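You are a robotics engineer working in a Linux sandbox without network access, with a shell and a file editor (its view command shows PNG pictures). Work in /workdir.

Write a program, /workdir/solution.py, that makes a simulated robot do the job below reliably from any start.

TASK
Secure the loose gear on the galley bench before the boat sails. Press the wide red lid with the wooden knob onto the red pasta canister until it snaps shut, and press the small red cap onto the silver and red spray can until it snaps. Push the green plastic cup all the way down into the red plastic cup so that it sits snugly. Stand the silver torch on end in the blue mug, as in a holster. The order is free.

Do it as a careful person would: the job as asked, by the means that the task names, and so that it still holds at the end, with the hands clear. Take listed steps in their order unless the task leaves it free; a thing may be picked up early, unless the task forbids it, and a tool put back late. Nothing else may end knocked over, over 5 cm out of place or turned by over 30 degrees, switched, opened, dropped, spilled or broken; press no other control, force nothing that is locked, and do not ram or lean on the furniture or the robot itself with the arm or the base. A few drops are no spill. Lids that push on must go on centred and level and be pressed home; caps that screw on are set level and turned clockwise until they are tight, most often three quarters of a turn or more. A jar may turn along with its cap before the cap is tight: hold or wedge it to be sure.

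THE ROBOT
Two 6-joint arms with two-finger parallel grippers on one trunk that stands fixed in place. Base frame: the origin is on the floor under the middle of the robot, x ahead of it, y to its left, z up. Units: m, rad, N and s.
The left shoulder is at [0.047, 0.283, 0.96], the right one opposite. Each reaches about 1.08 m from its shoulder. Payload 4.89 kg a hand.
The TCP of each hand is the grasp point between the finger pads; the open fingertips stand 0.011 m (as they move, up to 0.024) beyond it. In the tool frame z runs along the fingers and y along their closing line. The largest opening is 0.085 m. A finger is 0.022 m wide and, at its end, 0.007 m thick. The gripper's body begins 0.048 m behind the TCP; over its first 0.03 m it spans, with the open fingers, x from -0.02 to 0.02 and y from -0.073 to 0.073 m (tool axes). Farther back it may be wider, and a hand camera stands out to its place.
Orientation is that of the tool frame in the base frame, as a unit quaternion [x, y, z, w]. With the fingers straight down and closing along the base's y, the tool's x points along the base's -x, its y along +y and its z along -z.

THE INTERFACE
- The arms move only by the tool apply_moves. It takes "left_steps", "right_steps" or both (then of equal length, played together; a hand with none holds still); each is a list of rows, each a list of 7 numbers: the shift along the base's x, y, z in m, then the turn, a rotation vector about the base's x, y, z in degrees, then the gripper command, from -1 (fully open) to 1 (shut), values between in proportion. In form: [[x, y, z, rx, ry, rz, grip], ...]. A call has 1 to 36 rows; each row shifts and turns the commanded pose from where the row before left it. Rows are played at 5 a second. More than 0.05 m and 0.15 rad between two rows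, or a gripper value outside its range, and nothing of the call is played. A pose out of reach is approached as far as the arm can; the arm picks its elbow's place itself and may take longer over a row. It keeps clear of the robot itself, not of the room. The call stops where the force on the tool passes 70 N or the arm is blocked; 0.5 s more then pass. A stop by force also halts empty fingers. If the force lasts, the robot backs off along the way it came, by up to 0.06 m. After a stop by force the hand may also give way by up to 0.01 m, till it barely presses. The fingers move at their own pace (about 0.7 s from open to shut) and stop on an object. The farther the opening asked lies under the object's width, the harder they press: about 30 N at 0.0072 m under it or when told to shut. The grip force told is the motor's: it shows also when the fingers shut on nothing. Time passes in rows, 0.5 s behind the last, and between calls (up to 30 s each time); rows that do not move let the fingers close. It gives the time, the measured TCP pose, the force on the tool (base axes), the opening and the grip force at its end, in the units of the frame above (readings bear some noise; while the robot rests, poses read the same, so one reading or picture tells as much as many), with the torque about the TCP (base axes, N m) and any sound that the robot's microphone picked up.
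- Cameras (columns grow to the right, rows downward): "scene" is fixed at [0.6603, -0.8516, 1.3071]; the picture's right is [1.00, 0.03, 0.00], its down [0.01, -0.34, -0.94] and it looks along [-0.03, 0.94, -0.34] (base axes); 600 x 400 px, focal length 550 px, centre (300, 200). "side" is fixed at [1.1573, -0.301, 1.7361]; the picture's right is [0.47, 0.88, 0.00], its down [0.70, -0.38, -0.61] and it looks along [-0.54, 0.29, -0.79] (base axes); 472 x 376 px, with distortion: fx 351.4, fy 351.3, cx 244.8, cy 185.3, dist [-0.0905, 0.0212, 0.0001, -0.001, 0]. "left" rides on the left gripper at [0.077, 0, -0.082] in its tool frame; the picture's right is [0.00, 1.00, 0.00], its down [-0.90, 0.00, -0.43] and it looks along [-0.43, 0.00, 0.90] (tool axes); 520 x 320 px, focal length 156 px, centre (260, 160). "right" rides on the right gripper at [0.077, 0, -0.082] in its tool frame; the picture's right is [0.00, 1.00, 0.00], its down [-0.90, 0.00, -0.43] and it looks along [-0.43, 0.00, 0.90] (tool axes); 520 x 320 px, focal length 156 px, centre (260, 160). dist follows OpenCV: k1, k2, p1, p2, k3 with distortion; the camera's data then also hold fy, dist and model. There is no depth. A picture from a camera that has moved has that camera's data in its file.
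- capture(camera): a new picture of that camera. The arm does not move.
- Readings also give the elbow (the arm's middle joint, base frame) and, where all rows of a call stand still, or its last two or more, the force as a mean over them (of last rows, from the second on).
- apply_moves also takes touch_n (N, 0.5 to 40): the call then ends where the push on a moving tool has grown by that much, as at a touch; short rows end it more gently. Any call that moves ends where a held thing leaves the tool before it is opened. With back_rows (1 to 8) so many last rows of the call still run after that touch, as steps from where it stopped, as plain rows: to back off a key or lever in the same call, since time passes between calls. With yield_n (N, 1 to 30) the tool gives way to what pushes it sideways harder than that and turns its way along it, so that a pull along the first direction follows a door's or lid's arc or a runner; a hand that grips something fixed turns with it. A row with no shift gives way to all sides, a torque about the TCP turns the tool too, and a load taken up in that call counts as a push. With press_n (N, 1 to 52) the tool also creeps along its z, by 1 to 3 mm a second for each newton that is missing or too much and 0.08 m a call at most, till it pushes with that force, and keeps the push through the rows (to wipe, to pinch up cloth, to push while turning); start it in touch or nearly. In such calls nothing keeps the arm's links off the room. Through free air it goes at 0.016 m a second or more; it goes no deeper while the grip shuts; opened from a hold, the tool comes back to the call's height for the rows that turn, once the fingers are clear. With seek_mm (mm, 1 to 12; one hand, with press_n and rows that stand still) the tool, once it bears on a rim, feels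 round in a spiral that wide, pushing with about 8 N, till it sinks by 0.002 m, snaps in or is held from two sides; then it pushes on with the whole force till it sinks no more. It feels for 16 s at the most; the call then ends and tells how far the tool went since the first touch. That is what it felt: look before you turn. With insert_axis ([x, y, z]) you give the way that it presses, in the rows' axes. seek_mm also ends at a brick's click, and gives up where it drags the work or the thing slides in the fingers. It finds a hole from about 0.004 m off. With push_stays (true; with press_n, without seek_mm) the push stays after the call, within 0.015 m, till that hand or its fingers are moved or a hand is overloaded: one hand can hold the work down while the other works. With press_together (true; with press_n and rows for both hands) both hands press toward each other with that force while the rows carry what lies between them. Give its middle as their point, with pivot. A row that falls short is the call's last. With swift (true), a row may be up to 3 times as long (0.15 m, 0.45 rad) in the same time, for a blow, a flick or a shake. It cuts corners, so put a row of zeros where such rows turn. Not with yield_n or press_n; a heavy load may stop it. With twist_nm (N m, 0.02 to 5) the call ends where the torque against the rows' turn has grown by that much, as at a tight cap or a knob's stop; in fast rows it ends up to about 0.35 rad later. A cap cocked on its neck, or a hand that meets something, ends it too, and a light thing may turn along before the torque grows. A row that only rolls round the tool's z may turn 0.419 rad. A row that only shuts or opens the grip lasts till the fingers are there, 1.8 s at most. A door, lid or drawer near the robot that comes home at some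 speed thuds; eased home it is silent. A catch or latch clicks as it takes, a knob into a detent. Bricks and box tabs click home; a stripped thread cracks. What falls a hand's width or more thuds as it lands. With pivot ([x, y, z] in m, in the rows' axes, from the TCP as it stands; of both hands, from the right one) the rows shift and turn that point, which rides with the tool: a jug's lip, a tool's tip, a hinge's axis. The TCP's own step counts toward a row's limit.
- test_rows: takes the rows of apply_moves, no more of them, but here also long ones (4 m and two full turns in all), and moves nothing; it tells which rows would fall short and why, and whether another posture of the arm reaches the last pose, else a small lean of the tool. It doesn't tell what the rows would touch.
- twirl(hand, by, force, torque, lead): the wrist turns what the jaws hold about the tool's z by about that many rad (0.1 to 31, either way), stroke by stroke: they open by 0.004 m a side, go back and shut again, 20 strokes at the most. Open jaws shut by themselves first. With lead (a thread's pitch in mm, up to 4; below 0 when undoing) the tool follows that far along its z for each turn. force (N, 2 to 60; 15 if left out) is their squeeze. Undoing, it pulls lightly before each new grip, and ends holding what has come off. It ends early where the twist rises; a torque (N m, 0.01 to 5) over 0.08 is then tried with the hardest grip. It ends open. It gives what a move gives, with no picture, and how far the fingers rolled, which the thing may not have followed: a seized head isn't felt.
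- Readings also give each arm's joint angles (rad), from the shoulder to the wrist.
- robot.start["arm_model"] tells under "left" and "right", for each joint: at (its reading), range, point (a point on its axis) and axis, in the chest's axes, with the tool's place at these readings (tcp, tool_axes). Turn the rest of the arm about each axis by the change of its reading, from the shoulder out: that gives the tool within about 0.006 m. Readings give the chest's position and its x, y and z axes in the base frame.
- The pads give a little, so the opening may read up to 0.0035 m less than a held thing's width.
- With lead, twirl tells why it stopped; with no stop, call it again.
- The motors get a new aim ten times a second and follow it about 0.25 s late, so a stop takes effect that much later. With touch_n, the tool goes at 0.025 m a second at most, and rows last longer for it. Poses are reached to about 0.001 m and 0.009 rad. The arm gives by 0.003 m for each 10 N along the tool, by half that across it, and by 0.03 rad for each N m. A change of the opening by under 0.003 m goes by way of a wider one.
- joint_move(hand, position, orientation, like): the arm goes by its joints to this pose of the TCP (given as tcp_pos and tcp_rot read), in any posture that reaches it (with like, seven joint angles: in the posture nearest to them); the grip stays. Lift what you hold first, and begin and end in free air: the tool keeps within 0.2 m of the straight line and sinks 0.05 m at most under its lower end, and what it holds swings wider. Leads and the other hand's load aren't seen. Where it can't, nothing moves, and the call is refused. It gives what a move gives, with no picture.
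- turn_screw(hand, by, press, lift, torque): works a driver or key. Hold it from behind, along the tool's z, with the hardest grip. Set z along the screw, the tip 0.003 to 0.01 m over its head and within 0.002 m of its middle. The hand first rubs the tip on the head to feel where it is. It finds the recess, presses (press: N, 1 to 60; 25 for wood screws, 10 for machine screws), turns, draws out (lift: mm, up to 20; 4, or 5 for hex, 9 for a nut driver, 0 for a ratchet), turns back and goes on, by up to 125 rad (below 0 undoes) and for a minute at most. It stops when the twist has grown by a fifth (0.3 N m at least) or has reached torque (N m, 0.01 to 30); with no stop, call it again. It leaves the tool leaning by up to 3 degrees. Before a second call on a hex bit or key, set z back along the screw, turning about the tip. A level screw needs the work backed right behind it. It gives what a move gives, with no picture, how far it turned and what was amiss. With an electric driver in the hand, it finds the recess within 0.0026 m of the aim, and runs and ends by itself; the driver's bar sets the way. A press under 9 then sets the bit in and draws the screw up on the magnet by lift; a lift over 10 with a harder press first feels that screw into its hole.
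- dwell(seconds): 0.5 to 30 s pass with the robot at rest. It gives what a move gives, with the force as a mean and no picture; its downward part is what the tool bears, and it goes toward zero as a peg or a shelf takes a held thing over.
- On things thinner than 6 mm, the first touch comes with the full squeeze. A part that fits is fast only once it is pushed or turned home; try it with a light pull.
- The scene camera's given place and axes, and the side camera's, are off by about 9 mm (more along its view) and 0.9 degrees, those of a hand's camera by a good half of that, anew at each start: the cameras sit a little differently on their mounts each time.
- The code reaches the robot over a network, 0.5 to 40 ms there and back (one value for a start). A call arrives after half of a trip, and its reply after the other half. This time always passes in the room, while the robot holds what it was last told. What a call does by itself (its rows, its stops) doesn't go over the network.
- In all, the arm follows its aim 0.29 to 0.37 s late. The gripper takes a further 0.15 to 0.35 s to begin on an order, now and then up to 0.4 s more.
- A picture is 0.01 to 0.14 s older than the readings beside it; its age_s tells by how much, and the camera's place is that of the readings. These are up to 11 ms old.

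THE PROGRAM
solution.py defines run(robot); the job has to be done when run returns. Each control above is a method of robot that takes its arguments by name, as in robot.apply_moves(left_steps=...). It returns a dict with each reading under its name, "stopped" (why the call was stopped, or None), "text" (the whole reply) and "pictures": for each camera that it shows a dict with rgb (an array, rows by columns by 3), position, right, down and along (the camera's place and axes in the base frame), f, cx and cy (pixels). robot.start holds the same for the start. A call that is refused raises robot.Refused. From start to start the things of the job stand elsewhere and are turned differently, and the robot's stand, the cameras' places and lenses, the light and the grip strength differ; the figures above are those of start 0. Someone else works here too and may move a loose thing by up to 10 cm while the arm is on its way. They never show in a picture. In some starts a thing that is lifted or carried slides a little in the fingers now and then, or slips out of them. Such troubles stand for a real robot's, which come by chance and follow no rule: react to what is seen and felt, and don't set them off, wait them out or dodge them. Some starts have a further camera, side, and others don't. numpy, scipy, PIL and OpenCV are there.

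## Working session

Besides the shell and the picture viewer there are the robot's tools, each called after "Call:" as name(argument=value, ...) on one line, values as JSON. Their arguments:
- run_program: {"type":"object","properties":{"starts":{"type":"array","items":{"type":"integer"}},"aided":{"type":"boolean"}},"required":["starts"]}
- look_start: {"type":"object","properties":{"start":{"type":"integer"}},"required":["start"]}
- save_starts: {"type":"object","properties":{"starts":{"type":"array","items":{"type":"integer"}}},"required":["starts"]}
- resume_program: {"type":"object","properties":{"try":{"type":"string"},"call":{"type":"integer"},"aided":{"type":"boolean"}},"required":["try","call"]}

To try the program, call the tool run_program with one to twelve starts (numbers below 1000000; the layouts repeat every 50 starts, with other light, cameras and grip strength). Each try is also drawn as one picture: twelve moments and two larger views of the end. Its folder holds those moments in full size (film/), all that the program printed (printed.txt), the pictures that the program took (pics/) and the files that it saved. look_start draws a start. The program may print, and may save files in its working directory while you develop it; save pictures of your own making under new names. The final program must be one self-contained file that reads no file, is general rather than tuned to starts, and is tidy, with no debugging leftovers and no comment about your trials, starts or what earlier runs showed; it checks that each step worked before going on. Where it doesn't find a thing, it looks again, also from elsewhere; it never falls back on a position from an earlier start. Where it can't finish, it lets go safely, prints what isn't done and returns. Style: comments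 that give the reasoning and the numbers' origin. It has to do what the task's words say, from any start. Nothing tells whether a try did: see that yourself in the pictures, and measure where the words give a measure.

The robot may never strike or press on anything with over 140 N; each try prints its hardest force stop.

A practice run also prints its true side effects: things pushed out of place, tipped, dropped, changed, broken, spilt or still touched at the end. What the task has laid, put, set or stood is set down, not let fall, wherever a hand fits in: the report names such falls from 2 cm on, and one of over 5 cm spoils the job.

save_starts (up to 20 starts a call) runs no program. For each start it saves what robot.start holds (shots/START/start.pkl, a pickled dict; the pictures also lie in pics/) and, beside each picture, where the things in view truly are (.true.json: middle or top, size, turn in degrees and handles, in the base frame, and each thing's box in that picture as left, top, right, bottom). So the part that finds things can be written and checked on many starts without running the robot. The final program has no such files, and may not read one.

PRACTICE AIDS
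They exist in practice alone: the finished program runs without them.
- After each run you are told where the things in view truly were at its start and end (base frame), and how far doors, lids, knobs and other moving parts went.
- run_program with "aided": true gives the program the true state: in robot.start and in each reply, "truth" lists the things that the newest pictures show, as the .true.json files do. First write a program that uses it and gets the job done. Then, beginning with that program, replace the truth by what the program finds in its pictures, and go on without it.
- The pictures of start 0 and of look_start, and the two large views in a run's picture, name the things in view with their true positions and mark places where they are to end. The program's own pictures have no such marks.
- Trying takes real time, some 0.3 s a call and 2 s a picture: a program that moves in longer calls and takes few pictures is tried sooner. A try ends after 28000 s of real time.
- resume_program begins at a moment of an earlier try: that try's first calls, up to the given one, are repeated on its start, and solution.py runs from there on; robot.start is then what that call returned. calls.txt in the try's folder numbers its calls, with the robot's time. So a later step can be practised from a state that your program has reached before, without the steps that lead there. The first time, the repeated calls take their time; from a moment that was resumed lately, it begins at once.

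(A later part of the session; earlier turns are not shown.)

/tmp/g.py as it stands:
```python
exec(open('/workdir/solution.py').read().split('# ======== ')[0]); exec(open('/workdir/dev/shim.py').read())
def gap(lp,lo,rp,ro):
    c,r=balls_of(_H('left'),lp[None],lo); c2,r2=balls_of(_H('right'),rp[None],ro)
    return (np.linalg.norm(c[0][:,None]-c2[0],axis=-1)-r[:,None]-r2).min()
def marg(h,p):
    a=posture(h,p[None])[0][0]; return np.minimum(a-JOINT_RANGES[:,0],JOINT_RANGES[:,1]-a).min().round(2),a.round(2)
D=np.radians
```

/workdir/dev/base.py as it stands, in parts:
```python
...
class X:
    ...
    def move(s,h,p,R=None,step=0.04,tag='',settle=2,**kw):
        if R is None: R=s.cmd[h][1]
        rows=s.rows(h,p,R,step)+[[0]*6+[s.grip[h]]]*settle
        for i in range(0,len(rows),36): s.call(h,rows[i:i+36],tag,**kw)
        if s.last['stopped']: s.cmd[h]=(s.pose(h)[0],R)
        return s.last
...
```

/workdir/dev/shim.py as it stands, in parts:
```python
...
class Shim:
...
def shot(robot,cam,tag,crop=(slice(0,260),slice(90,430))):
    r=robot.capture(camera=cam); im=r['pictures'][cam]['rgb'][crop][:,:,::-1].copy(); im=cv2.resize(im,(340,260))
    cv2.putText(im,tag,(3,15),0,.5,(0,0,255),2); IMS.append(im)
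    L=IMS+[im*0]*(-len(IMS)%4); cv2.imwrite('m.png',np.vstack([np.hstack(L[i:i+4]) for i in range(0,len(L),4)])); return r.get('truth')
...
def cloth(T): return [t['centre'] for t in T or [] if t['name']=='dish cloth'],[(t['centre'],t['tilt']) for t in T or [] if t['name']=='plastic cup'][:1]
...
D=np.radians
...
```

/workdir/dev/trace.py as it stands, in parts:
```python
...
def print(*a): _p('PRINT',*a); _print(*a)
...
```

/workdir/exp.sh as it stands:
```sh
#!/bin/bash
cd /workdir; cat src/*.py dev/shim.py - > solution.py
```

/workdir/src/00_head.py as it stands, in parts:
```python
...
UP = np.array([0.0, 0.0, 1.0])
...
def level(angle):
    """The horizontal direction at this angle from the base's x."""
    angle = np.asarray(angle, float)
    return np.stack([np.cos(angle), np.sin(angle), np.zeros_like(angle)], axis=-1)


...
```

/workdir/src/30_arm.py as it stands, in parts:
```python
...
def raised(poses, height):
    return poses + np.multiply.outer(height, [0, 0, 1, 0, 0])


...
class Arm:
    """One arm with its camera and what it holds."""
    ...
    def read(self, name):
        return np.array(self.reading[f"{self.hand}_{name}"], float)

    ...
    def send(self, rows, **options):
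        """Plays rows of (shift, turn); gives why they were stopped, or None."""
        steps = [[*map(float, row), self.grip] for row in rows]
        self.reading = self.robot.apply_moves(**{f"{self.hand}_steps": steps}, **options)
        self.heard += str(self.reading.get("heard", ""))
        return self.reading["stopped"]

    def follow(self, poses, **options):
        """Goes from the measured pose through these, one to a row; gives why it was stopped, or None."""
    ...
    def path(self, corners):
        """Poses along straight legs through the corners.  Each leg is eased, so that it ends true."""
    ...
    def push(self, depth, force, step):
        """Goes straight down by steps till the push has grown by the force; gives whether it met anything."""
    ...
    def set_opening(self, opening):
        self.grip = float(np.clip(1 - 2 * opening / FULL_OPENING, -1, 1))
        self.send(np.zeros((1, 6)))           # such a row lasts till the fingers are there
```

```bash
cd /workdir && cat >> dev/shim.py <<'E'
def cup_true(robot,cam):
    T=robot.capture(camera=cam).get('truth'); c,g=cloth(T); return g
class Inside:
    """from the moment when the left hand has lifted the cup 25 mm"""
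    def __init__(s,robot,xy,yaw=0,lean=0,heights=(.085,)):
        s.robot=robot=Shim(robot); s.L,s.R=L,R=Arm(robot,'left'),Arm(robot,'right'); L.grip=1.0
        L.push(.04,2.5,.002); L.set_opening(.085); L.move(raised(L.pose,.06))
        g=cup_true(robot,'left'); print(g); foot=np.array(g[0][0])-.05*UP
        def at(h): return np.array([*(foot+h*UP),D(yaw),D(lean)])
        L.set_opening(.015); L.move(at(.15))
        for h in heights:
            st=L.follow(L.path([at(h)]),touch_n=3); L.set_opening(.085); print('h %.4f'%(L.tcp-foot)[2],'w',L.opening,'f',L.read('grasp_force'),L.read('wrist_force'),st or '',cup_true(robot,'left'))
            shot(robot,'left','%d'%(h*1000),(slice(100,320),slice(120,400)))
            if h!=heights[-1]: L.set_opening(.015)
        s.h=(L.tcp-foot)[2]
    def lift(s,P=(.6,.15,1.33),yaw=-120):
        L=s.L; L.move(raised(L.pose,.2),np.array([*P,D(yaw),0])); s.foot=np.array(P)-s.h*UP; s.u=level(D(yaw+180)); s.yaw=yaw+180; s.v=np.cross(UP,s.u); s.pic('lifted')
    def rp(s,out,up): return np.array([*(s.foot-out*s.u+up*UP),D(s.yaw),D(90)])
    def pinch(s,below,out=-.005):
        R=s.R; R.set_opening(.085); R.move(np.array([.5,-.25,1.25,D(s.yaw),D(45)]),s.rp(.14,-below)); s.pic('before','right')
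        R.move(s.rp(out,-below),guard=8); R.set_opening(0); print('pinch',R.opening)
    def go(s,out,up,guard=6):
        st=s.R.follow(s.R.path([s.rp(out,up)]),touch_n=guard); s.L.reading=s.R.reading; F=s.R.read('wrist_force'); o=s.R.tcp-s.foot
        print(' to %3d %3d | is %3d %3d | out %4.1f up %4.1f side %4.1f | w %.4f %.4f'%(out*1000,up*1000,-o@s.u*1000,o[2]*1000,F@s.u,-F[2],F@s.v,s.R.opening,s.L.opening),(st or '')[30:60]); return st
    def pic(s,tag,cam='left'):
        T=shot(s.robot,cam,tag,(slice(20,320),slice(90,430))); c,g=cloth(T); M=np.array([-s.u,UP,s.v])
        print('   ',tag,'cloth',c and (M@(np.array(c[0])-s.foot)*1000).round(),'cup',g and ((M@(np.array(g[0][0])-s.foot)*1000).round(),g[0][1]))
E
cat > /tmp/k3.py <<'E'
exec(open('/tmp/g.py').read())
for xy in [(.917,.229),(.865,.2),(.96,.28),(.99,.3)]:
    print(xy,[[marg('left',np.array([*xy,z,D(0),D(l)]))[0] for z in (.94,1.02,1.1)] for l in (0,7.5)])
lp=np.array([.6,.15,1.33,D(-120),0]); foot=lp[:3]-.085*UP; u=level(D(60))
for out,up in [(0,-.1),(.12,0),(.06,.1),(.07,.15),(.08,.2),(.08,.25)]:
    rp=np.array([*(foot-out*u+up*UP),D(60),D(90)]); print(out,up,marg('right',rp)[0],gap(lp,.05,rp,0).round(3))
E
python3 /tmp/k3.py | sed 's/np.float64//g'
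./exp.sh <<'E'
def run(robot):
    P=Inside(robot,None,0,0,(.11,.10,.09,.08,.07,.06))
E
```

```text
(0.917, 0.229) [[(0.17), (nan), (nan)], [(0.46), (0.25), (nan)]]
(0.865, 0.2) [[(0.52), (0.32), (nan)], [(0.71), (0.56), (0.31)]]
(0.96, 0.28) [[(nan), (nan), (nan)], [(0.19), (nan), (nan)]]
(0.99, 0.3) [[(nan), (nan), (nan)], [(nan), (nan), (nan)]]
0 -0.1 0.64 0.139
0.12 0 0.49 0.11
0.06 0.1 0.57 0.031
0.07 0.15 0.56 0.009
0.08 0.2 0.54 -0.005
0.08 0.25 0.54 0.012
```

Call:
resume_program(try="057_start244", call=132, aided=true)

```text
start 244: the program ran to its end; ended at 347 s after 38 calls; force stops 0; side effects: none; picture: runs/064_start244/film.png
truly, at the start (base frame, m): canister middle [0.789, -0.22, 0.927], turned 144.0 degrees; penetrating oil can middle [0.563, 0.201, 0.941], turned 150.0 degrees; plastic cup middle [0.916, 0.229, 0.911], turned -151.0 degrees; spare beaker top [0.761, -0.053, 0.864], turned -178.0 degrees; torch middle [0.653, 0.003, 0.882], turned 92.0 degrees; mug blue top [0.563, -0.186, 0.864], turned 92.0 degrees; enamel mug middle [0.562, -0.171, 0.9], turned 92.0 degrees
truly, at the end (base frame, m): canister middle [0.789, -0.22, 0.927], turned 144.0 degrees; penetrating oil can middle [0.563, 0.201, 0.941], turned 149.0 degrees; plastic cup middle [0.916, 0.226, 0.911], turned -158.0 degrees; spare beaker top [0.761, -0.053, 0.864], turned -178.0 degrees; torch middle [0.564, -0.189, 0.946], turned 110.0 degrees; mug blue top [0.563, -0.186, 0.864], turned 92.0 degrees; dish cloth middle [0.894, 0.231, 0.862]; side plate middle [1.137, 0.24, 0.87], turned -90.0 degrees; cereal bowl middle [0.95, -0.06, 0.894], turned -90.0 degrees; dish brush middle [0.785, 0.52, 0.88], turned -88.0 degrees;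 dish rack middle [1.035, 0.515, 0.923], turned 0.0 degrees; plastic cup middle [0.761, -0.053, 0.91], turned -178.0 degrees; teaspoon middle [1.045, -0.05, 0.867], turned -85.0 degrees; lid middle [0.563, 0.201, 1.013], turned -111.0 degrees; top drawer unit drawer middle [0.739, 0.455, 0.743], slid to 0.0 (shut 0.0, open 0.475); enamel mug middle [1.19, -0.035, 0.9], turned -170.0 degrees
truly, parts that move: top drawer unit drawer slides from 0 (shut) to 475 (open) mm: 0 at the start, 0 to 0 on the way, 0 at the end; spray bottle trigger turns from 0 (shut) to 20 (open) degrees: -0 at the start, -0 to -0 on the way, -0 at the end; second drawer unit drawer slides from 0 (shut) to 475 (open) mm: 0 at the start, 0 to 0 on the way, 0 at the end; third drawer unit drawer slides from 0 (shut) to 475 (open) mm: 0 at the start, 0 to 0 on the way, 0 at the end; pan locker door turns from 0 (shut) to 108 (open) degrees: 0 at the start, 0 to 0 on the way, 0 at the end
[([0.918, 0.229, 0.911], 0)]
h 0.1096 w 0.085 f 0.1 [ 0.6  0.1 -0.4]  [([0.918, 0.228, 0.911], 0)]
h 0.1099 w 0.085 f 0.0 [-0.4 -0.3 -0.8] stopped in row 1 (left hand): the force on the tool changed by as much as was asked; the commanded pose now lies on the row's line, as far along as the tool got [([0.918, 0.228, 0.911], 0)]
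h 0.1094 w 0.085 f 0.1 [-0.3 -0.1  0.2] stopped in row 2 (left hand): the force on the tool changed by as much as was asked; the commanded pose now lies on the row's line, as far along as the tool got [([0.918, 0.225, 0.911], 0)]
h 0.1098 w 0.085 f 0.0 [ 0.2 -0.5  0.3] stopped in row 2 (left hand): the force on the tool changed by as much as was asked; the commanded pose now lies on the row's line, as far along as the tool got [([0.917, 0.225, 0.911], 0)]
h 0.1099 w 0.085 f 0.0 [-1.3  0.5  0.5] stopped in row 2 (left hand): the force on the tool changed by as much as was asked; the commanded pose now lies on the row's line, as far along as the tool got [([0.916, 0.226, 0.911], 0)]
h 0.1104 w 0.085 f 0.0 [ 0.2 -0.4 -0.4] stopped in row 2 (left hand): the force on the tool changed by as much as was asked; the commanded pose now lies on the row's line, as far along as the tool got [([0.916, 0.226, 0.911], 0)]
```

```bash
cd /workdir && ./exp.sh <<'E'
def run(robot):
    P=Inside(robot,None,0,0,(.095,.085,.075,.065,.055))
E
```

```text
(no output)
```

Call:
resume_program(try="057_start244", call=132, aided=true)

```text
start 244: the program ran to its end; ended at 346 s after 33 calls; force stops 0; side effects: beaker is still touched; picture: runs/065_start244/film.png
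truly, at the start (base frame, m): canister middle [0.789, -0.22, 0.927], turned 144.0 degrees; penetrating oil can middle [0.563, 0.201, 0.941], turned 150.0 degrees; plastic cup middle [0.916, 0.229, 0.911], turned -151.0 degrees; spare beaker top [0.761, -0.053, 0.864], turned -178.0 degrees; torch middle [0.653, 0.003, 0.882], turned 92.0 degrees; mug blue top [0.563, -0.186, 0.864], turned 92.0 degrees; enamel mug middle [0.562, -0.171, 0.9], turned 92.0 degrees
truly, at the end (base frame, m): canister middle [0.789, -0.22, 0.927], turned 144.0 degrees; penetrating oil can middle [0.563, 0.201, 0.941], turned 149.0 degrees; plastic cup middle [0.918, 0.194, 0.914], turned -156.0 degrees; spare beaker top [0.761, -0.053, 0.864], turned -178.0 degrees; torch middle [0.564, -0.189, 0.946], turned 110.0 degrees; mug blue top [0.563, -0.186, 0.864], turned 92.0 degrees; dish cloth middle [0.895, 0.212, 0.863]; side plate middle [1.137, 0.24, 0.87], turned -90.0 degrees; cereal bowl middle [0.95, -0.06, 0.894], turned -90.0 degrees; dish brush middle [0.785, 0.52, 0.88], turned -88.0 degrees; dish rack middle [1.035, 0.515, 0.923], turned 0.0 degrees; plastic cup middle [0.761, -0.053, 0.91], turned -178.0 degrees; teaspoon middle [1.045, -0.05, 0.867], turned -85.0 degrees; top drawer unit drawer middle [0.739, 0.455, 0.743], slid to 0.0 (shut 0.0, open 0.475); lid middle [0.563, 0.201, 1.013], turned -111.0 degrees; enamel mug middle [1.19, -0.035, 0.9], turned -170.0 degrees
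truly, parts that move: top drawer unit drawer slides from 0 (shut) to 475 (open) mm: 0 at the start, 0 to 0 on the way, 0 at the end
[([0.917, 0.229, 0.911], 0)]
h 0.0995 w 0.085 f 0.1 [-0.3  0.9  9.9]  [([0.917, 0.222, 0.911], 1)]
h 0.0968 w 0.0847 f 0.1 [-0.5  0.6 -0.4] stopped in row 2 (left hand): the force on the tool changed by as much as was asked; the commanded pose now lies on the row's line, as far along as the tool got [([0.918, 0.193, 0.911], 0)]
h 0.0749 w 0.085 f 0.0 [-0.4  0.2 -0.7]  [([0.918, 0.195, 0.911], 1)]
h 0.0650 w 0.0846 f 0.3 [0.2 1.  0.3]  [([0.918, 0.193, 0.911], 1)]
h 0.0619 w 0.085 f 0.0 [ 0.2 -0.3 -0.3] stopped in row 4 (left hand): the force on the tool changed by as much as was asked; the commanded pose now lies on the row's line, as far along as the tool got [([0.918, 0.194, 0.914], 8)]
```

View /workdir/runs/065_start244/m.png

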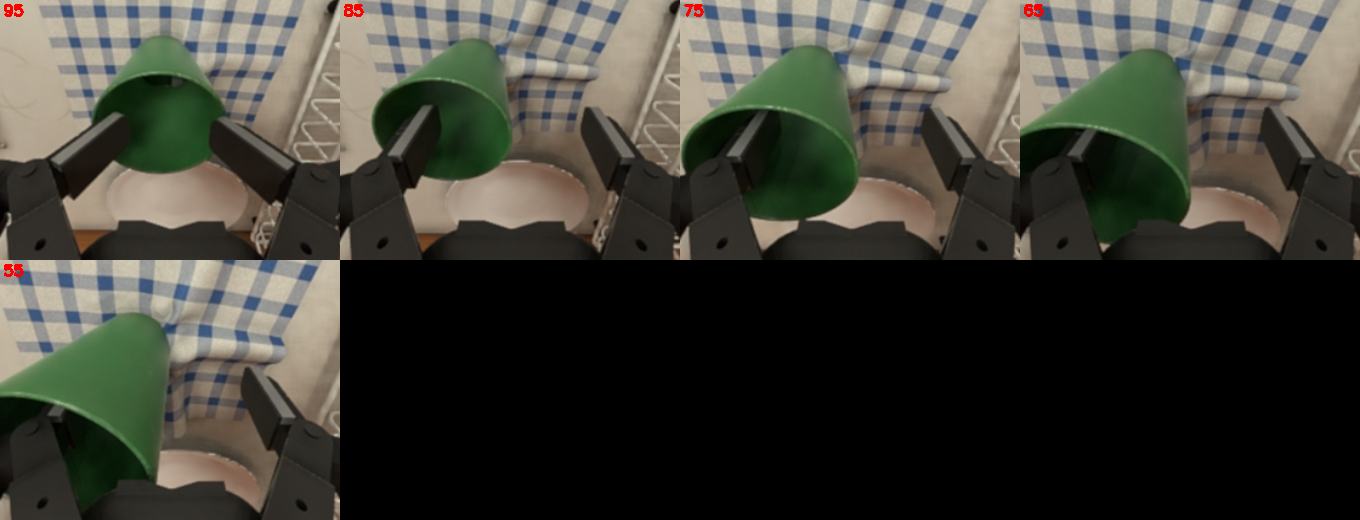

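```bash
cd /workdir && cat >> dev/shim.py <<'E'
class Wall(Inside):
    def __init__(s,robot,yaw=0,side=1,h=.05,back=.002,lean=0):
        s.robot=robot=Shim(robot); s.L,s.R=L,R=Arm(robot,'left'),Arm(robot,'right'); L.grip=1.0; s.side=side
        L.push(.04,2.5,.002); L.set_opening(.085); L.move(raised(L.pose,.06))
        g=cup_true(robot,'left'); foot=np.array(g[0][0])-.05*UP; y=level(D(yaw+90))
        def at(h): return np.array([*(foot+h*UP-side*.033*y),D(yaw),D(lean)])
        L.set_opening(.016); L.move(at(.135))
        st=L.follow(L.path([at(h)]),touch_n=3); print('touch',bool(st),(L.tcp-foot)[2])
        shot(robot,'left','in',(slice(60,320),slice(90,430)))
        if st: L.move(raised(L.pose,back))
        L.set_opening(0); print('h %.4f'%(L.tcp-foot)[2],'w',L.opening,'f',L.read('grasp_force'),L.read('wrist_force'),cup_true(robot,'left'))
        shot(robot,'left','shut',(slice(60,320),slice(90,430)))
        s.h=(L.tcp-foot)[2]
    def lift(s,P=(.6,.15,1.33),yaw=-120,pyaw=60):
        L=s.L; L.move(raised(L.pose,.2),np.array([*P,D(yaw),0])); s.foot=np.array(P)-s.h*UP+s.side*.029*level(D(yaw+90)); s.u=level(D(pyaw)); s.yaw=pyaw; s.v=np.cross(UP,s.u); s.pic('lifted')
E
./exp.sh <<'E'
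def run(robot):
    P=Wall(robot,0,-1); P.lift()
    P.pinch(.07,-.005); P.go(.02,-.07); P.go(.2,-.02,4); P.pic('taut'); o=P.R.tcp-P.foot; r=np.hypot(-o@P.u-.028,o[2]); print('r',r)
    P.go(.028+r*.7,r*.55); up=r*.8; P.go(.06,up,10)
    for k in range(14):
        up+=.012; st=P.go(.06 if up<.13 else .075,up,12)
        if k%2==1 or st: P.pic('%d'%(up*1000))
        if np.linalg.norm(P.R.read('wrist_force'))>26: break
    P.pic('end','right')
E
```

```text
(no output)
```

Call:
resume_program(try="057_start244", call=132, aided=true)

```text
start 244: the program crashed; ended at 330 s after 16 calls; force stops 0; side effects: beaker is still touched; picture: runs/066_start244/film.png
truly, at the start (base frame, m): canister middle [0.789, -0.22, 0.927], turned 144.0 degrees; penetrating oil can middle [0.563, 0.201, 0.941], turned 150.0 degrees; plastic cup middle [0.916, 0.229, 0.911], turned -151.0 degrees; spare beaker top [0.761, -0.053, 0.864], turned -178.0 degrees; torch middle [0.653, 0.003, 0.882], turned 92.0 degrees; mug blue top [0.563, -0.186, 0.864], turned 92.0 degrees; enamel mug middle [0.562, -0.171, 0.9], turned 92.0 degrees
truly, at the end (base frame, m): canister middle [0.789, -0.22, 0.927], turned 144.0 degrees; penetrating oil can middle [0.563, 0.201, 0.941], turned 149.0 degrees; plastic cup middle [0.916, 0.233, 1.013], turned -151.0 degrees; spare beaker top [0.761, -0.053, 0.864], turned -178.0 degrees; torch middle [0.564, -0.189, 0.946], turned 110.0 degrees; mug blue top [0.563, -0.186, 0.864], turned 92.0 degrees; dish cloth middle [0.907, 0.249, 0.904]; side plate middle [1.137, 0.24, 0.87], turned -90.0 degrees; dish brush middle [0.785, 0.52, 0.88], turned -88.0 degrees; dish rack middle [1.035, 0.515, 0.923], turned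 0.0 degrees; cereal bowl middle [0.95, -0.06, 0.894], turned -90.0 degrees; lid middle [0.563, 0.201, 1.013], turned -111.0 degrees; plastic cup middle [0.761, -0.053, 0.91], turned -178.0 degrees; top drawer unit drawer middle [0.739, 0.455, 0.743], slid to 0.0 (shut 0.0, open 0.475); teaspoon middle [1.045, -0.05, 0.867], turned -85.0 degrees; enamel mug middle [1.19, -0.035, 0.9], turned -170.0 degrees
truly, parts that move: top drawer unit drawer slides from 0 (shut) to 475 (open) mm: 0 at the start, 0 to 0 on the way, 0 at the end; second drawer unit drawer slides from 0 (shut) to 475 (open) mm: 0 at the start, 0 to 0 on the way, 0 at the end
touch True 0.05120000000000002
h 0.0561 w 0.0049 f 39.7 [0.  0.5 4.5] [([0.917, 0.232, 0.912], 4)]
Traceback (most recent call last):
  File "solution.py", line 1855, in run
    P=Wall(robot,0,-1); P.lift()
                        ~~~~~~^^
  File "solution.py", line 1853, in lift
    L=s.L; L.move(raised(L.pose,.2),np.array([*P,D(yaw),0])); s.foot=np.array(P)-s.h*UP+s.side*.029*level(D(yaw+90)); s.u=level(D(pyaw)); s.yaw=pyaw; s.v=np.cross(UP,s.u); s.pic('lifted')
           ~~~~~~^^^^^^^^^^^^^^^^^^^^^^^^^^^^^^^^^^^^^^^^^^^
  File "solution.py", line 754, in move
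    raise Trouble(f"the {self.hand} arm fell short")
<run_path>.Trouble: the left arm fell short
```

View /workdir/runs/066_start244/m.png

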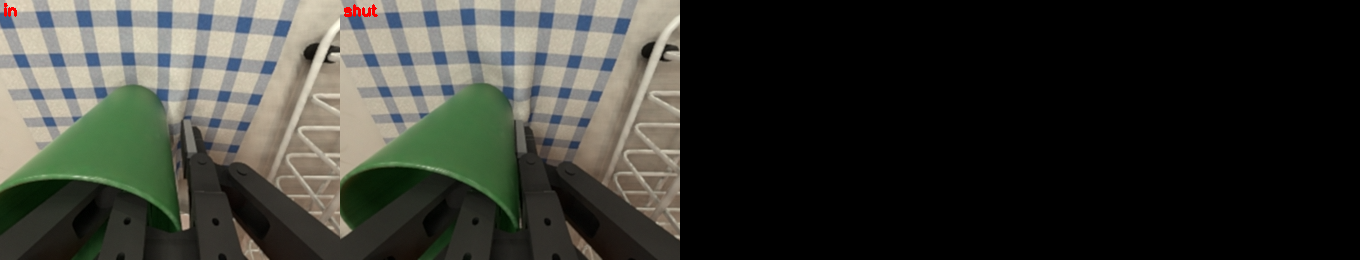

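```bash
cd /workdir && python3 - <<'E'
s=open('dev/shim.py').read()
s=s.replace("L=s.L; L.move(raised(L.pose,.2),np.array([*P,D(yaw),0])); s.foot=np.array(P)-s.h*UP+s.side","L=s.L; L.move(raised(L.pose,.08),np.array([.78,.22,1.14,0,0]),np.array([.68,.2,1.25,0,0]),np.array([*P,D(yaw),0])); s.foot=np.array(P)-s.h*UP+s.side")
open('dev/shim.py','w').write(s)
E
./exp.sh <<'E'
def run(robot):
    P=Wall(robot,0,-1); P.lift()
    P.pinch(.07,-.005); P.go(.02,-.07); P.go(.2,-.02,4); P.pic('taut'); o=P.R.tcp-P.foot; r=np.hypot(-o@P.u-.028,o[2]); print('r',r)
    P.go(.028+r*.7,r*.55); up=r*.8; P.go(.06,up,10)
    for k in range(14):
        up+=.012; st=P.go(.06 if up<.13 else .075,up,12)
        if k%2==1 or st: P.pic('%d'%(up*1000))
        if np.linalg.norm(P.R.read('wrist_force'))>26: break
    P.pic('end','right')
E
```

```text
(no output)
```

Call:
resume_program(try="057_start244", call=132, aided=true)

```text
start 244: the program ran to its end; ended at 386 s after 57 calls; force stops 0; side effects: beaker is still touched; dish cloth is still touched; picture: runs/067_start244/film.png
truly, at the start (base frame, m): canister middle [0.789, -0.22, 0.927], turned 144.0 degrees; penetrating oil can middle [0.563, 0.201, 0.941], turned 150.0 degrees; plastic cup middle [0.916, 0.229, 0.911], turned -151.0 degrees; spare beaker top [0.761, -0.053, 0.864], turned -178.0 degrees; torch middle [0.653, 0.003, 0.882], turned 92.0 degrees; mug blue top [0.563, -0.186, 0.864], turned 92.0 degrees; enamel mug middle [0.562, -0.171, 0.9], turned 92.0 degrees
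truly, at the end (base frame, m): canister middle [0.789, -0.22, 0.927], turned 144.0 degrees; penetrating oil can middle [0.563, 0.201, 0.941], turned 149.0 degrees; plastic cup middle [0.548, 0.174, 1.363], turned 85.0 degrees; spare beaker top [0.761, -0.053, 0.864], turned -178.0 degrees; torch middle [0.564, -0.189, 0.946], turned 110.0 degrees; dish cloth middle [0.543, 0.115, 1.328]; lid middle [0.563, 0.201, 1.013], turned -111.0 degrees
truly, parts that move: top drawer unit drawer slides from 0 (shut) to 475 (open) mm: 0 at the start, 0 to 0 on the way, 0 at the end; second drawer unit drawer slides from 0 (shut) to 475 (open) mm: 0 at the start, 0 to 0 on the way, 0 at the end
 0.0052 0.0049  the force on the tool changed
 to  60  52 | is  59 -33 | out -1.2 up  2.3 side -0.8 | w 0.0052 0.0049  the force on the tool changed
 to  60  64 | is  60 -21 | out -1.3 up  1.0 side -1.5 | w 0.0052 0.0049  the force on the tool changed
    64 cloth [ 52. -40.  -1.] cup (array([ 1., 31.,  5.]), 4)
 to  60  76 | is  60   0 | out -2.3 up  2.1 side  0.3 | w 0.0052 0.0049  the force on the tool changed
    76 cloth [ 53. -20.  -1.] cup (array([-0., 36.,  7.]), 4)
 to  60  88 | is  59   7 | out -1.5 up  4.5 side -2.0 | w 0.0052 0.0049  the force on the tool changed
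    88 cloth [ 52. -12.  -0.] cup (array([ 0., 41.,  9.]), 4)
 to  60 100 | is  59  14 | out -2.4 up  3.3 side  0.4 | w 0.0052 0.0049  the force on the tool changed
    100 cloth [52. -5. -0.] cup (array([-0., 47., 10.]), 4)
 to  60 112 | is  59  21 | out -1.6 up  6.1 side -0.0 | w 0.0052 0.0049  the force on the tool changed
    112 cloth [52.  2. -0.] cup (array([-1., 52., 12.]), 4)
 to  60 124 | is  60  26 | out -2.0 up  5.2 side  0.2 | w 0.0052 0.0049  the force on the tool changed
    124 cloth [53.  7.  1.] cup (array([ 0., 57., 14.]), 5)
 to  75 136 | is  61  32 | out -0.8 up  5.1 side -0.5 | w 0.0052 0.0049  the force on the tool changed
    136 cloth [54. 13.  1.] cup (array([ 1., 62., 15.]), 5)
 to  75 148 | is  61  38 | out -0.6 up  3.1 side -0.2 | w 0.0055 0.0049  the force on the tool changed
    148 cloth [54. 19.  1.] cup (array([ 1., 65., 17.]), 6)
 to  75 160 | is  62  48 | out -0.6 up  4.6 side  0.3 | w 0.0052 0.0049  the force on the tool changed
    160 cloth [57. 28.  2.] cup (array([ 3., 70., 18.]), 6)
 to  75 172 | is  63  55 | out -2.0 up  5.4 side -0.3 | w 0.0052 0.0049  the force on the tool changed
    172 cloth [57. 35.  2.] cup (array([ 3., 74., 21.]), 7)
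 to  75 184 | is  63  60 | out -1.7 up  6.0 side  0.2 | w 0.0052 0.0049  the force on the tool changed
    184 cloth [58. 39.  3.] cup (array([ 4., 78., 23.]), 8)
 to  75 196 | is  63  65 | out -1.5 up  6.3 side  0.8 | w 0.0052 0.0049  the force on the tool changed
    196 cloth [59. 44.  3.] cup (array([ 5., 82., 24.]), 9)
 to  75 208 | is  64  69 | out -0.7 up  4.1 side  0.0 | w 0.0052 0.0049  the force on the tool changed
    208 cloth [59. 49.  4.] cup (array([ 6., 85., 27.]), 10)
 to  75 220 | is  63  74 | out -1.6 up  6.0 side  0.1 | w 0.0052 0.0049  the force on the tool changed
    220 cloth [59. 54.  4.] cup (array([ 5., 89., 28.]), 11)
    end cloth [59. 54.  3.] cup (array([ 5., 89., 28.]), 11)
```

View /workdir/runs/067_start244/m.png

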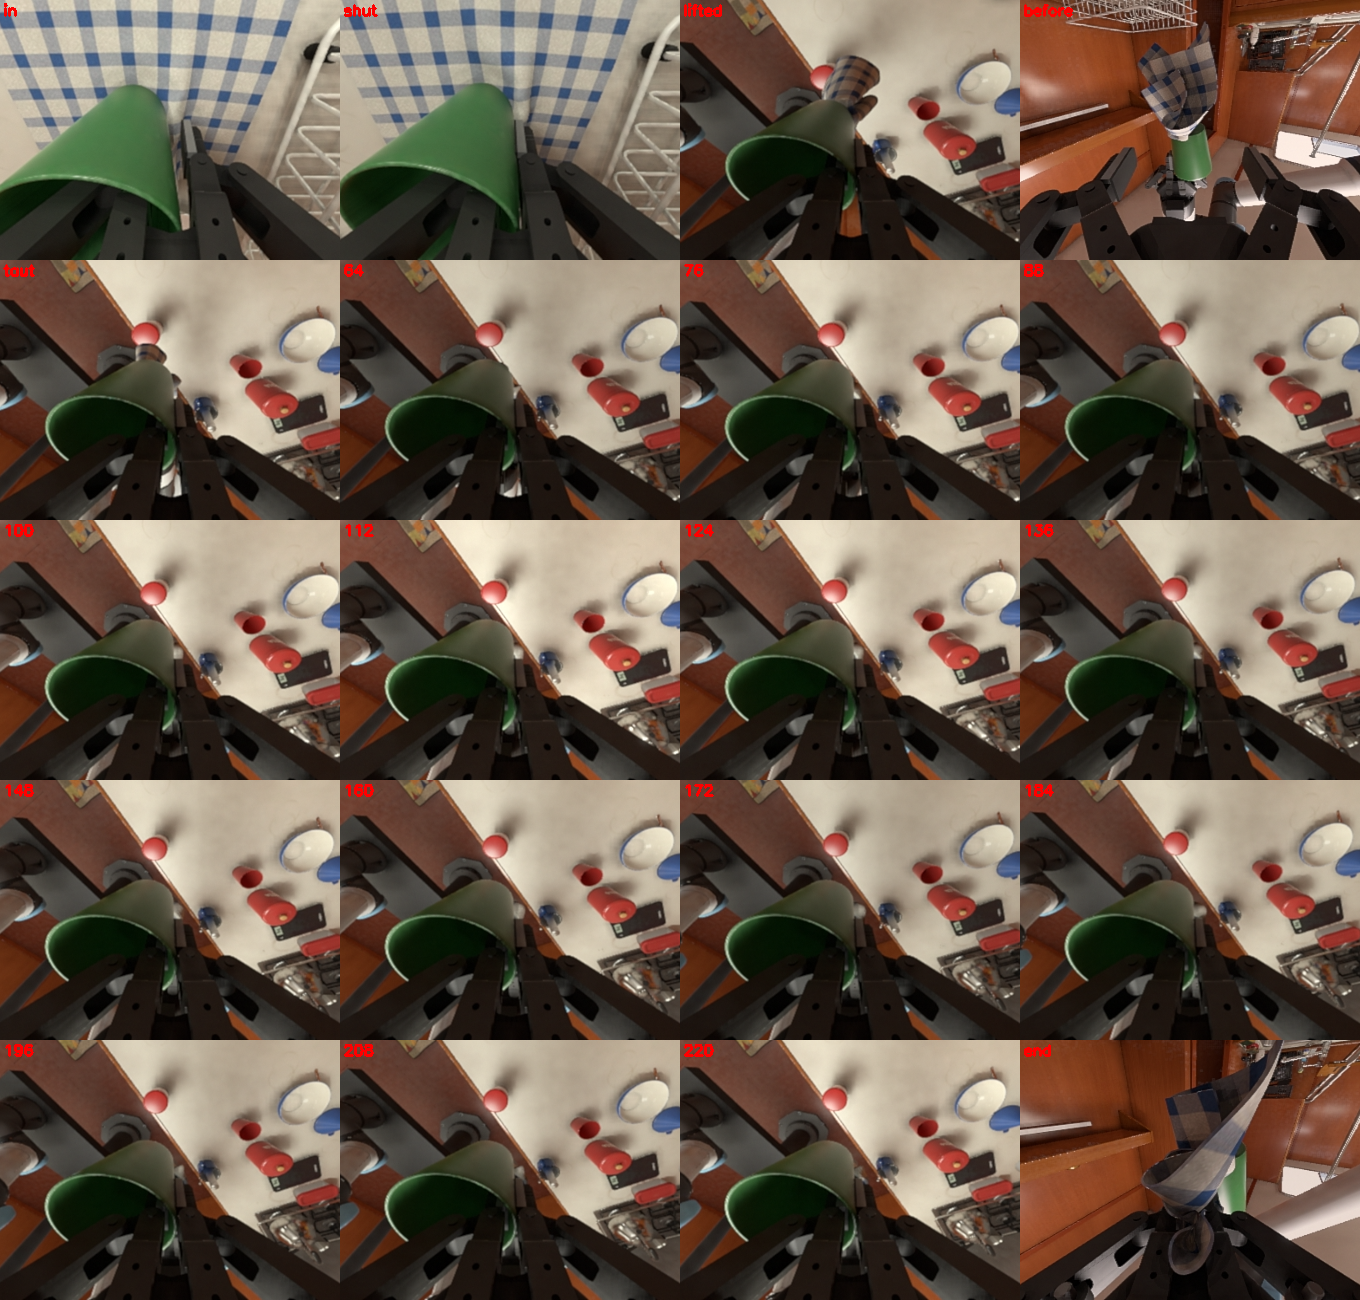

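```bash
cd /workdir; head -14 runs/067_start244/printed.txt | cut -c1-130; cat runs/067_start244/calls.txt | sed -n 1,60p | tr '\n' ';' | cut -c1-900
```

```text
touch True 0.05120000000000002
h 0.0564 w 0.0049 f 39.7 [-0.4  0.5  5.1] [([0.917, 0.232, 0.912], 4)]
    lifted cloth [ -0. -97. -20.] cup (array([ 0., 20.,  1.]), 5)
    before cloth [ -1. -97. -20.] cup (array([-0., 20.,  0.]), 5)
pinch 0.0047
 to  20 -70 | is  19 -69 | out  2.0 up -1.0 side -1.2 | w 0.0047 0.0049 
 to 200 -20 | is  55 -59 | out  1.1 up -0.4 side -1.0 | w 0.0047 0.0049  the force on the tool changed
    taut cloth [ 45. -76.  -2.] cup (array([ 3., 20.,  2.]), 5)
r 0.06537251385068688
 to  73  35 | is  58 -40 | out  1.0 up  2.3 side -1.5 | w 0.0052 0.0049  the force on the tool changed
 to  60  52 | is  59 -33 | out -1.2 up  2.3 side -0.8 | w 0.0052 0.0049  the force on the tool changed
 to  60  64 | is  60 -21 | out -1.3 up  1.0 side -1.5 | w 0.0052 0.0049  the force on the tool changed
    64 cloth [ 52. -40.  -1.] cup (array([ 1., 31.,  5.]), 4)
 to  60  76 | is  60   0 | out -2.3 up  2.1 side  0.3 | w 0.0052 0.0049  the force on the tool changed
1 4.3 s apply_moves;2 7.2 s apply_moves;3 7.2 s capture;4 10.8 s apply_moves;5 10.8 s capture;6 15.6 s apply_moves;7 15.6 s capture;8 22.2 s apply_moves;9 22.2 s capture;10 26.9 s apply_moves;11 26.9 s capture;12 34.1 s apply_moves;13 38.4 s apply_moves;14 38.4 s capture;15 42.1 s apply_moves;16 42.1 s capture;17 46.7 s apply_moves;18 46.7 s capture;19 53.6 s apply_moves;20 53.6 s capture;21 58.3 s apply_moves;22 58.3 s capture;23 86.8 s apply_moves;24 94.5 s apply_moves;25 94.5 s capture;26 97.9 s apply_moves;27 98.0 s capture;28 100.3 s apply_moves;29 100.3 s capture;30 102.2 s apply_moves;31 103.7 s apply_moves;32 103.7 s capture;33 107.3 s apply_moves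;34 107.3 s capture;35 110.6 s apply_moves;36 110.6 s capture;37 112.6 s apply_moves;38 114.0 s apply_moves;39 115.6 s apply_moves;40 117.1 s apply_moves;41 118.5 s apply_moves;42 120.2 s apply_moves;43 123.7 s apply_moves;44 125.8 s app
```

```bash
cd /workdir && cat >> dev/shim.py <<'E'
class Wall2(Wall):
    def rel(s,tag):
        g=cup_true(s.robot,'left'); print(tag,'cup in tool',((np.array(g[0][0])-s.L.tcp)@s.L.tool*1000).round(),g[0][1],'tcp',s.L.tcp,s.L.opening); return np.array(g[0][0])
    def lift(s,P=(.6,.15,1.33),yaw=-120,pyaw=60):
        L=s.L; s.rel('held')
        for q in (raised(L.pose,.02),raised(L.pose,.08),np.array([.78,.22,1.14,0,0]),np.array([.68,.2,1.25,0,0]),np.array([*P,D(yaw),0])):
            L.move(q); c=s.rel('')
        s.foot=c-.05*UP; s.u=level(D(pyaw)); s.yaw=pyaw; s.v=np.cross(UP,s.u); s.pic('lifted')
    def step(s,out,up):
        R=s.R; d=s.rp(out,up)[:3]-s.cmd; s.cmd=s.cmd+d; n=int(np.linalg.norm(d)/.005)+1
        st=R.send(([[*(d/n),0,0,0]]*n+[[0]*6]*2)[:36]); s.L.reading=R.reading; F=R.read('wrist_force'); o=R.tcp-s.foot
        print(' to %3d %3d | is %3d %3d | out %4.1f up %4.1f side %4.1f | w %.4f %.4f'%(out*1000,up*1000,-o@s.u*1000,o[2]*1000,F@s.u,-F[2],F@s.v,R.opening,s.L.opening),(st or '')[30:60]); return np.linalg.norm(F)
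E
./exp.sh <<'E'
def run(robot):
    P=Wall2(robot,0,-1); P.lift((.58,.15,1.33))
    P.pinch(.09,-.005); P.go(.05,-.05); P.go(.09,-.005); P.go(.2,-.005,4); P.pic('taut'); o=P.R.tcp-P.foot; r=np.hypot(-o@P.u-.028,o[2]); print('r',r)
    up=r*.8; P.go(.028+r*.7,r*.5); P.go(.06,up,10); P.cmd=P.R.tcp
    for k in range(14):
        up+=.012; F=P.step(.06 if up<.13 else .07,up)
        if k%2==1: P.pic('%d'%(up*1000))
        if F>26: break
    P.pic('end','right')
E
```

```text
(no output)
```

Call:
resume_program(try="057_start244", call=132, aided=true)

```text
start 244: the program ran to its end; ended at 373 s after 41 calls; force stops 0; side effects: beaker is still touched; dish cloth is still touched; picture: runs/068_start244/film.png
truly, at the start (base frame, m): canister middle [0.789, -0.22, 0.927], turned 144.0 degrees; penetrating oil can middle [0.563, 0.201, 0.941], turned 150.0 degrees; plastic cup middle [0.916, 0.229, 0.911], turned -151.0 degrees; spare beaker top [0.761, -0.053, 0.864], turned -178.0 degrees; torch middle [0.653, 0.003, 0.882], turned 92.0 degrees; mug blue top [0.563, -0.186, 0.864], turned 92.0 degrees; enamel mug middle [0.562, -0.171, 0.9], turned 92.0 degrees
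truly, at the end (base frame, m): canister middle [0.789, -0.22, 0.927], turned 144.0 degrees; penetrating oil can middle [0.563, 0.201, 0.941], turned 149.0 degrees; plastic cup middle [0.552, 0.168, 1.342], turned 86.0 degrees; spare beaker top [0.761, -0.053, 0.864], turned -178.0 degrees; torch middle [0.564, -0.189, 0.946], turned 110.0 degrees; dish cloth middle [0.532, 0.122, 1.326]; lid middle [0.563, 0.201, 1.013], turned -111.0 degrees
truly, parts that move: top drawer unit drawer slides from 0 (shut) to 475 (open) mm: 0 at the start, 0 to 0 on the way, 0 at the end; second drawer unit drawer slides from 0 (shut) to 475 (open) mm: 0 at the start, 0 to 0 on the way, 0 at the end
touch False 0.051100000000000034
h 0.0554 w 0.0057 f 40.1 [-1.1 -0.4  1.9] [([0.917, 0.232, 0.912], 3)]
held cup in tool [ -0. -29.   5.] 3 tcp [0.917 0.262 0.916] 0.0057
 cup in tool [ -0. -29.   4.] 5 tcp [0.918 0.261 0.931] 0.0057
 cup in tool [ -0. -30.   4.] 4 tcp [0.917 0.262 0.996] 0.0057
 cup in tool [  0. -29.   5.] 4 tcp [0.779 0.22  1.14 ] 0.0057
 cup in tool [ -0. -30.   4.] 4 tcp [0.68  0.199 1.251] 0.0057
 cup in tool [  1. -30.   5.] 5 tcp [0.581 0.152 1.33 ] 0.0051
    lifted cloth [ -0. -68. -21.] cup (array([ 0., 50.,  0.]), 5)
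    before cloth [ -0. -68. -21.] cup (array([ 0., 50.,  0.]), 5)
pinch 0.0027
 to  50 -50 | is  49 -48 | out -0.4 up -0.2 side -0.5 | w 0.0027 0.0051 
 to  90  -5 | is  88  -6 | out  4.7 up  1.2 side -0.1 | w 0.0027 0.0051 
 to 200  -5 | is  98  -5 | out  3.1 up  0.9 side -0.8 | w 0.0027 0.0051  the force on the tool changed
    taut cloth [ 71. -17.  -7.] cup (array([ 4., 51.,  0.]), 5)
r 0.07116016537628675
 to  77  35 | is  77  32 | out  1.0 up  4.1 side -1.4 | w 0.0030 0.0051  the force on the tool changed
 to  60  56 | is  68  44 | out -0.4 up  3.3 side -1.1 | w 0.0030 0.0051  the force on the tool changed
 to  60  68 | is  62  64 | out -7.4 up 15.5 side -1.2 | w 0.0030 0.0051 
 to  60  80 | is  61  72 | out -8.1 up 25.0 side -2.7 | w 0.0030 0.0051 
    80 cloth [50. 51. -3.] cup (array([ 1., 67.,  3.]), 7)
    end cloth [50. 51. -3.] cup (array([ 1., 67.,  3.]), 7)
```

```bash
cd /workdir && head -22 runs/068_start244/printed.txt | cut -c1-130
```

```text
touch False 0.051100000000000034
h 0.0554 w 0.0057 f 40.1 [-1.1 -0.4  1.9] [([0.917, 0.232, 0.912], 3)]
held cup in tool [ -0. -29.   5.] 3 tcp [0.917 0.262 0.916] 0.0057
 cup in tool [ -0. -29.   4.] 5 tcp [0.918 0.261 0.931] 0.0057
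 cup in tool [ -0. -30.   4.] 4 tcp [0.917 0.262 0.996] 0.0057
 cup in tool [  0. -29.   5.] 4 tcp [0.779 0.22  1.14 ] 0.0057
 cup in tool [ -0. -30.   4.] 4 tcp [0.68  0.199 1.251] 0.0057
 cup in tool [  1. -30.   5.] 5 tcp [0.581 0.152 1.33 ] 0.0051
    lifted cloth [ -0. -68. -21.] cup (array([ 0., 50.,  0.]), 5)
    before cloth [ -0. -68. -21.] cup (array([ 0., 50.,  0.]), 5)
pinch 0.0027
 to  50 -50 | is  49 -48 | out -0.4 up -0.2 side -0.5 | w 0.0027 0.0051 
 to  90  -5 | is  88  -6 | out  4.7 up  1.2 side -0.1 | w 0.0027 0.0051 
 to 200  -5 | is  98  -5 | out  3.1 up  0.9 side -0.8 | w 0.0027 0.0051  the force on the tool changed
    taut cloth [ 71. -17.  -7.] cup (array([ 4., 51.,  0.]), 5)
r 0.07116016537628675
 to  77  35 | is  77  32 | out  1.0 up  4.1 side -1.4 | w 0.0030 0.0051  the force on the tool changed
 to  60  56 | is  68  44 | out -0.4 up  3.3 side -1.1 | w 0.0030 0.0051  the force on the tool changed
 to  60  68 | is  62  64 | out -7.4 up 15.5 side -1.2 | w 0.0030 0.0051 
 to  60  80 | is  61  72 | out -8.1 up 25.0 side -2.7 | w 0.0030 0.0051 
    80 cloth [50. 51. -3.] cup (array([ 1., 67.,  3.]), 7)
    end cloth [50. 51. -3.] cup (array([ 1., 67.,  3.]), 7)
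```

```bash
cd /workdir && cat > /tmp/k4.py <<'E'
exec(open('/tmp/g.py').read())
res=[]
for P in product((.5,.55,.6),(.05,.12,.2),(1.28,1.32)):
  for py in (30,45,60,75,90):
   for lean in (90,):
    for side in (1,-1):
      lp=np.array([*P,D(py-180),0]); foot=lp[:3]-.056*UP+side*.03*level(D(py-90)); u=level(D(py))
      g=[];m=[marg('left',lp)[0]]
      for out,up in [(0,-.14),(.14,-.14),(.18,0),(.085,.14),(.085,.18),(.095,.23),(.105,.28)]:
        rp=np.array([*(foot-out*u+up*UP),D(py),D(lean)]); m.append(marg('right',rp)[0]); g.append(gap(lp,.005,rp,0))
      res.append((min(np.nan_to_num(m,nan=-1).min()/10,min(g)),P,py,lean,side,np.round(g,3),np.round(m,2)))
for r in sorted(res,key=lambda r:-r[0])[:8]: print(*r)
print([r for r in res if r[1]==(.55,.12,1.32) and r[2]==60])
E
python3 /tmp/k4.py | sed 's/np.float64//g'
./exp.sh <<'E'
def run(robot):
    P=Wall2(robot,0,-1); P.lift((.58,.15,1.33))
    P.pinch(.14,-.005); P.go(.08,-.08); P.go(.12,-.005); P.go(.25,-.005,4); P.pic('taut'); o=P.R.tcp-P.foot; r=np.hypot(-o@P.u-.052,o[2]); print('r',r)
    up=r*.85; P.go(.052+r*.65,r*.6); P.go(.08,up,10); P.cmd=P.R.tcp
    for k in range(14):
        up+=.012; F=P.step(.08 if up<.2 else .095,up)
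        if k%2==1: P.pic('%d'%(up*1000))
        if F>32: break
    P.pic('end','right')
E
```

```text
0.011679760067935207 (0.5, 0.2, 1.28) 30 90 1 [0.145 0.2   0.151 0.013 0.012 0.027 0.015] [0.47 0.57 0.39 0.59 0.85 0.85 0.85 0.84]
0.011679760067935207 (0.5, 0.2, 1.28) 45 90 1 [0.145 0.2   0.151 0.013 0.012 0.03  0.024] [0.73 0.54 0.32 0.45 0.91 0.99 1.08 1.13]
0.011679760067935207 (0.5, 0.2, 1.32) 30 90 1 [0.145 0.2   0.151 0.013 0.012 0.027 0.015] [0.47 0.65 0.49 0.64 0.85 0.85 0.85 0.84]
0.011679760067935207 (0.5, 0.2, 1.32) 45 90 1 [0.145 0.2   0.151 0.013 0.012 0.03  0.024] [0.73 0.63 0.44 0.51 0.99 1.08 1.13 1.13]
0.011679760067935207 (0.55, 0.2, 1.28) 45 90 1 [0.145 0.2   0.151 0.013 0.012 0.03  0.024] [0.71 0.59 0.36 0.52 0.99 1.06 1.06 1.05]
0.011679760067935207 (0.55, 0.2, 1.32) 45 90 1 [0.145 0.2   0.151 0.013 0.012 0.03  0.024] [0.66 0.67 0.47 0.58 1.06 1.06 1.06 1.05]
0.011679760067935207 (0.6, 0.2, 1.28) 45 90 1 [0.145 0.2   0.151 0.013 0.012 0.03  0.024] [0.68 0.65 0.41 0.61 1.   1.   1.   0.99]
0.011679760067935207 (0.6, 0.2, 1.32) 45 90 1 [0.145 0.2   0.151 0.013 0.012 0.03  0.024] [0.49 0.72 0.52 0.66 1.   1.   1.   0.99]
[((0.0116797600679352), (0.55, 0.12, 1.32), 60, 90, 1, array([0.145, 0.2  , 0.151, 0.013, 0.012, 0.03 , 0.024]), array([0.52, 0.58, 0.35, 0.26, 0.46, 0.46, 0.44, 0.42])), ((0.011679760067935158), (0.55, 0.12, 1.32), 60, 90, -1, array([0.145, 0.2  , 0.151, 0.013, 0.012, 0.03 , 0.024]), array([0.52, 0.58, 0.39, 0.38, 0.57, 0.57, 0.56, 0.54]))]
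```

Call:
resume_program(try="057_start244", call=132, aided=true)

```text
start 244: the program ran to its end; ended at 398 s after 60 calls; force stops 0; side effects: dish cloth was pushed out of place; beaker is still touched; dish cloth is still touched; picture: runs/069_start244/film.png
truly, at the start (base frame, m): canister middle [0.789, -0.22, 0.927], turned 144.0 degrees; penetrating oil can middle [0.563, 0.201, 0.941], turned 150.0 degrees; plastic cup middle [0.916, 0.229, 0.911], turned -151.0 degrees; spare beaker top [0.761, -0.053, 0.864], turned -178.0 degrees; torch middle [0.653, 0.003, 0.882], turned 92.0 degrees; mug blue top [0.563, -0.186, 0.864], turned 92.0 degrees; enamel mug middle [0.562, -0.171, 0.9], turned 92.0 degrees
truly, at the end (base frame, m): canister middle [0.789, -0.22, 0.927], turned 144.0 degrees; penetrating oil can middle [0.563, 0.201, 0.941], turned 149.0 degrees; plastic cup middle [0.554, 0.163, 1.324], turned 89.0 degrees; spare beaker top [0.761, -0.053, 0.864], turned -178.0 degrees; torch middle [0.561, -0.185, 0.946], turned 102.0 degrees; dish cloth middle [0.517, 0.09, 1.47]; lid middle [0.563, 0.201, 1.013], turned -111.0 degrees
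truly, parts that move: top drawer unit drawer slides from 0 (shut) to 475 (open) mm: 0 at the start, 0 to 0 on the way, 0 at the end; second drawer unit drawer slides from 0 (shut) to 475 (open) mm: 0 at the start, 0 to 0 on the way, 0 at the end
5.] 4 tcp [0.918 0.262 0.917] 0.0054
 cup in tool [  0. -30.   6.] 5 tcp [0.917 0.263 0.934] 0.0053
 cup in tool [  0. -29.   6.] 5 tcp [0.917 0.262 0.998] 0.0053
 cup in tool [ -0. -29.   5.] 5 tcp [0.78  0.219 1.139] 0.0053
 cup in tool [ -0. -29.   6.] 4 tcp [0.68 0.2  1.25] 0.0053
 cup in tool [  0. -30.   6.] 5 tcp [0.581 0.15  1.33 ] 0.0053
    lifted cloth [ -4. -66. -22.] cup (array([ 0., 50.,  0.]), 5)
    before cloth [ -4. -66. -22.] cup (array([ 0., 50.,  0.]), 5)
pinch 0.0013
 to  80 -80 | is  79 -78 | out  0.8 up -0.0 side  0.0 | w 0.0013 0.0053 
 to 120  -5 | is 119  -5 | out  2.8 up  0.1 side -0.2 | w 0.0013 0.0053 
 to 250  -5 | is 131  -5 | out  3.7 up  0.2 side -0.0 | w 0.0013 0.0053  the force on the tool changed
    taut cloth [ 65. -12. -16.] cup (array([ 4., 51.,  0.]), 5)
r 0.07952711830850119
 to 103  47 | is 103  46 | out  2.7 up  4.7 side -0.4 | w 0.0013 0.0053 
 to  80  67 | is  80  67 | out  1.1 up  5.0 side  0.4 | w 0.0013 0.0053 
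 to  80  79 | is  79  78 | out  2.2 up  7.0 side -0.7 | w 0.0013 0.0053 
 to  80  91 | is  79  89 | out  3.0 up 11.5 side  0.1 | w 0.0013 0.0053 
    91 cloth [ 53.  42. -17.] cup (array([ 4., 54.,  1.]), 5)
 to  80 103 | is  78 101 | out  4.0 up 11.4 side -1.0 | w 0.0013 0.0053 
 to  80 115 | is  77 110 | out  5.8 up 17.4 side -1.6 | w 0.0013 0.0053 
    115 cloth [ 55.  60. -15.] cup (array([ 4., 57.,  1.]), 6)
 to  80 127 | is  75 119 | out  7.9 up 24.4 side -0.2 | w 0.0013 0.0053 
 to  80 139 | is  78 138 | out  4.6 up  8.4 side -1.4 | w 0.0013 0.0053 
    139 cloth [ 55.  87. -17.] cup (array([ 3., 53.,  1.]), 6)
 to  80 151 | is  77 147 | out  6.3 up 14.8 side -2.0 | w 0.0013 0.0053 
 to  80 163 | is  76 156 | out  7.6 up 21.5 side -1.2 | w 0.0013 0.0053 
    163 cloth [ 54. 101. -15.] cup (array([ 4., 58.,  1.]), 6)
 to  80 175 | is  75 165 | out  8.0 up 29.5 side  1.8 | w 0.0013 0.0053 
 to  80 187 | is  79 188 | out  2.8 up  3.3 side  0.6 | w 0.0013 0.0053 
    187 cloth [ 59. 140. -10.] cup (array([ 2., 52., -0.]), 5)
 to  80 199 | is  78 198 | out  2.8 up  7.5 side -0.2 | w 0.0013 0.0053 
 to  95 211 | is  95 212 | out -0.5 up  0.4 side -0.7 | w 0.0013 0.0053 
    211 cloth [ 81. 171.  -6.] cup (array([ 2., 50., -0.]), 5)
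 to  95 223 | is  94 224 | out  0.6 up  0.2 side  0.2 | w 0.0013 0.0053 
 to  95 235 | is  95 237 | out  0.2 up  1.0 side  0.7 | w 0.0013 0.0053 
    235 cloth [ 84. 196.  -4.] cup (array([ 2., 50., -0.]), 5)
    end cloth [ 84. 196.  -5.] cup (array([ 2., 50., -0.]), 5)
```

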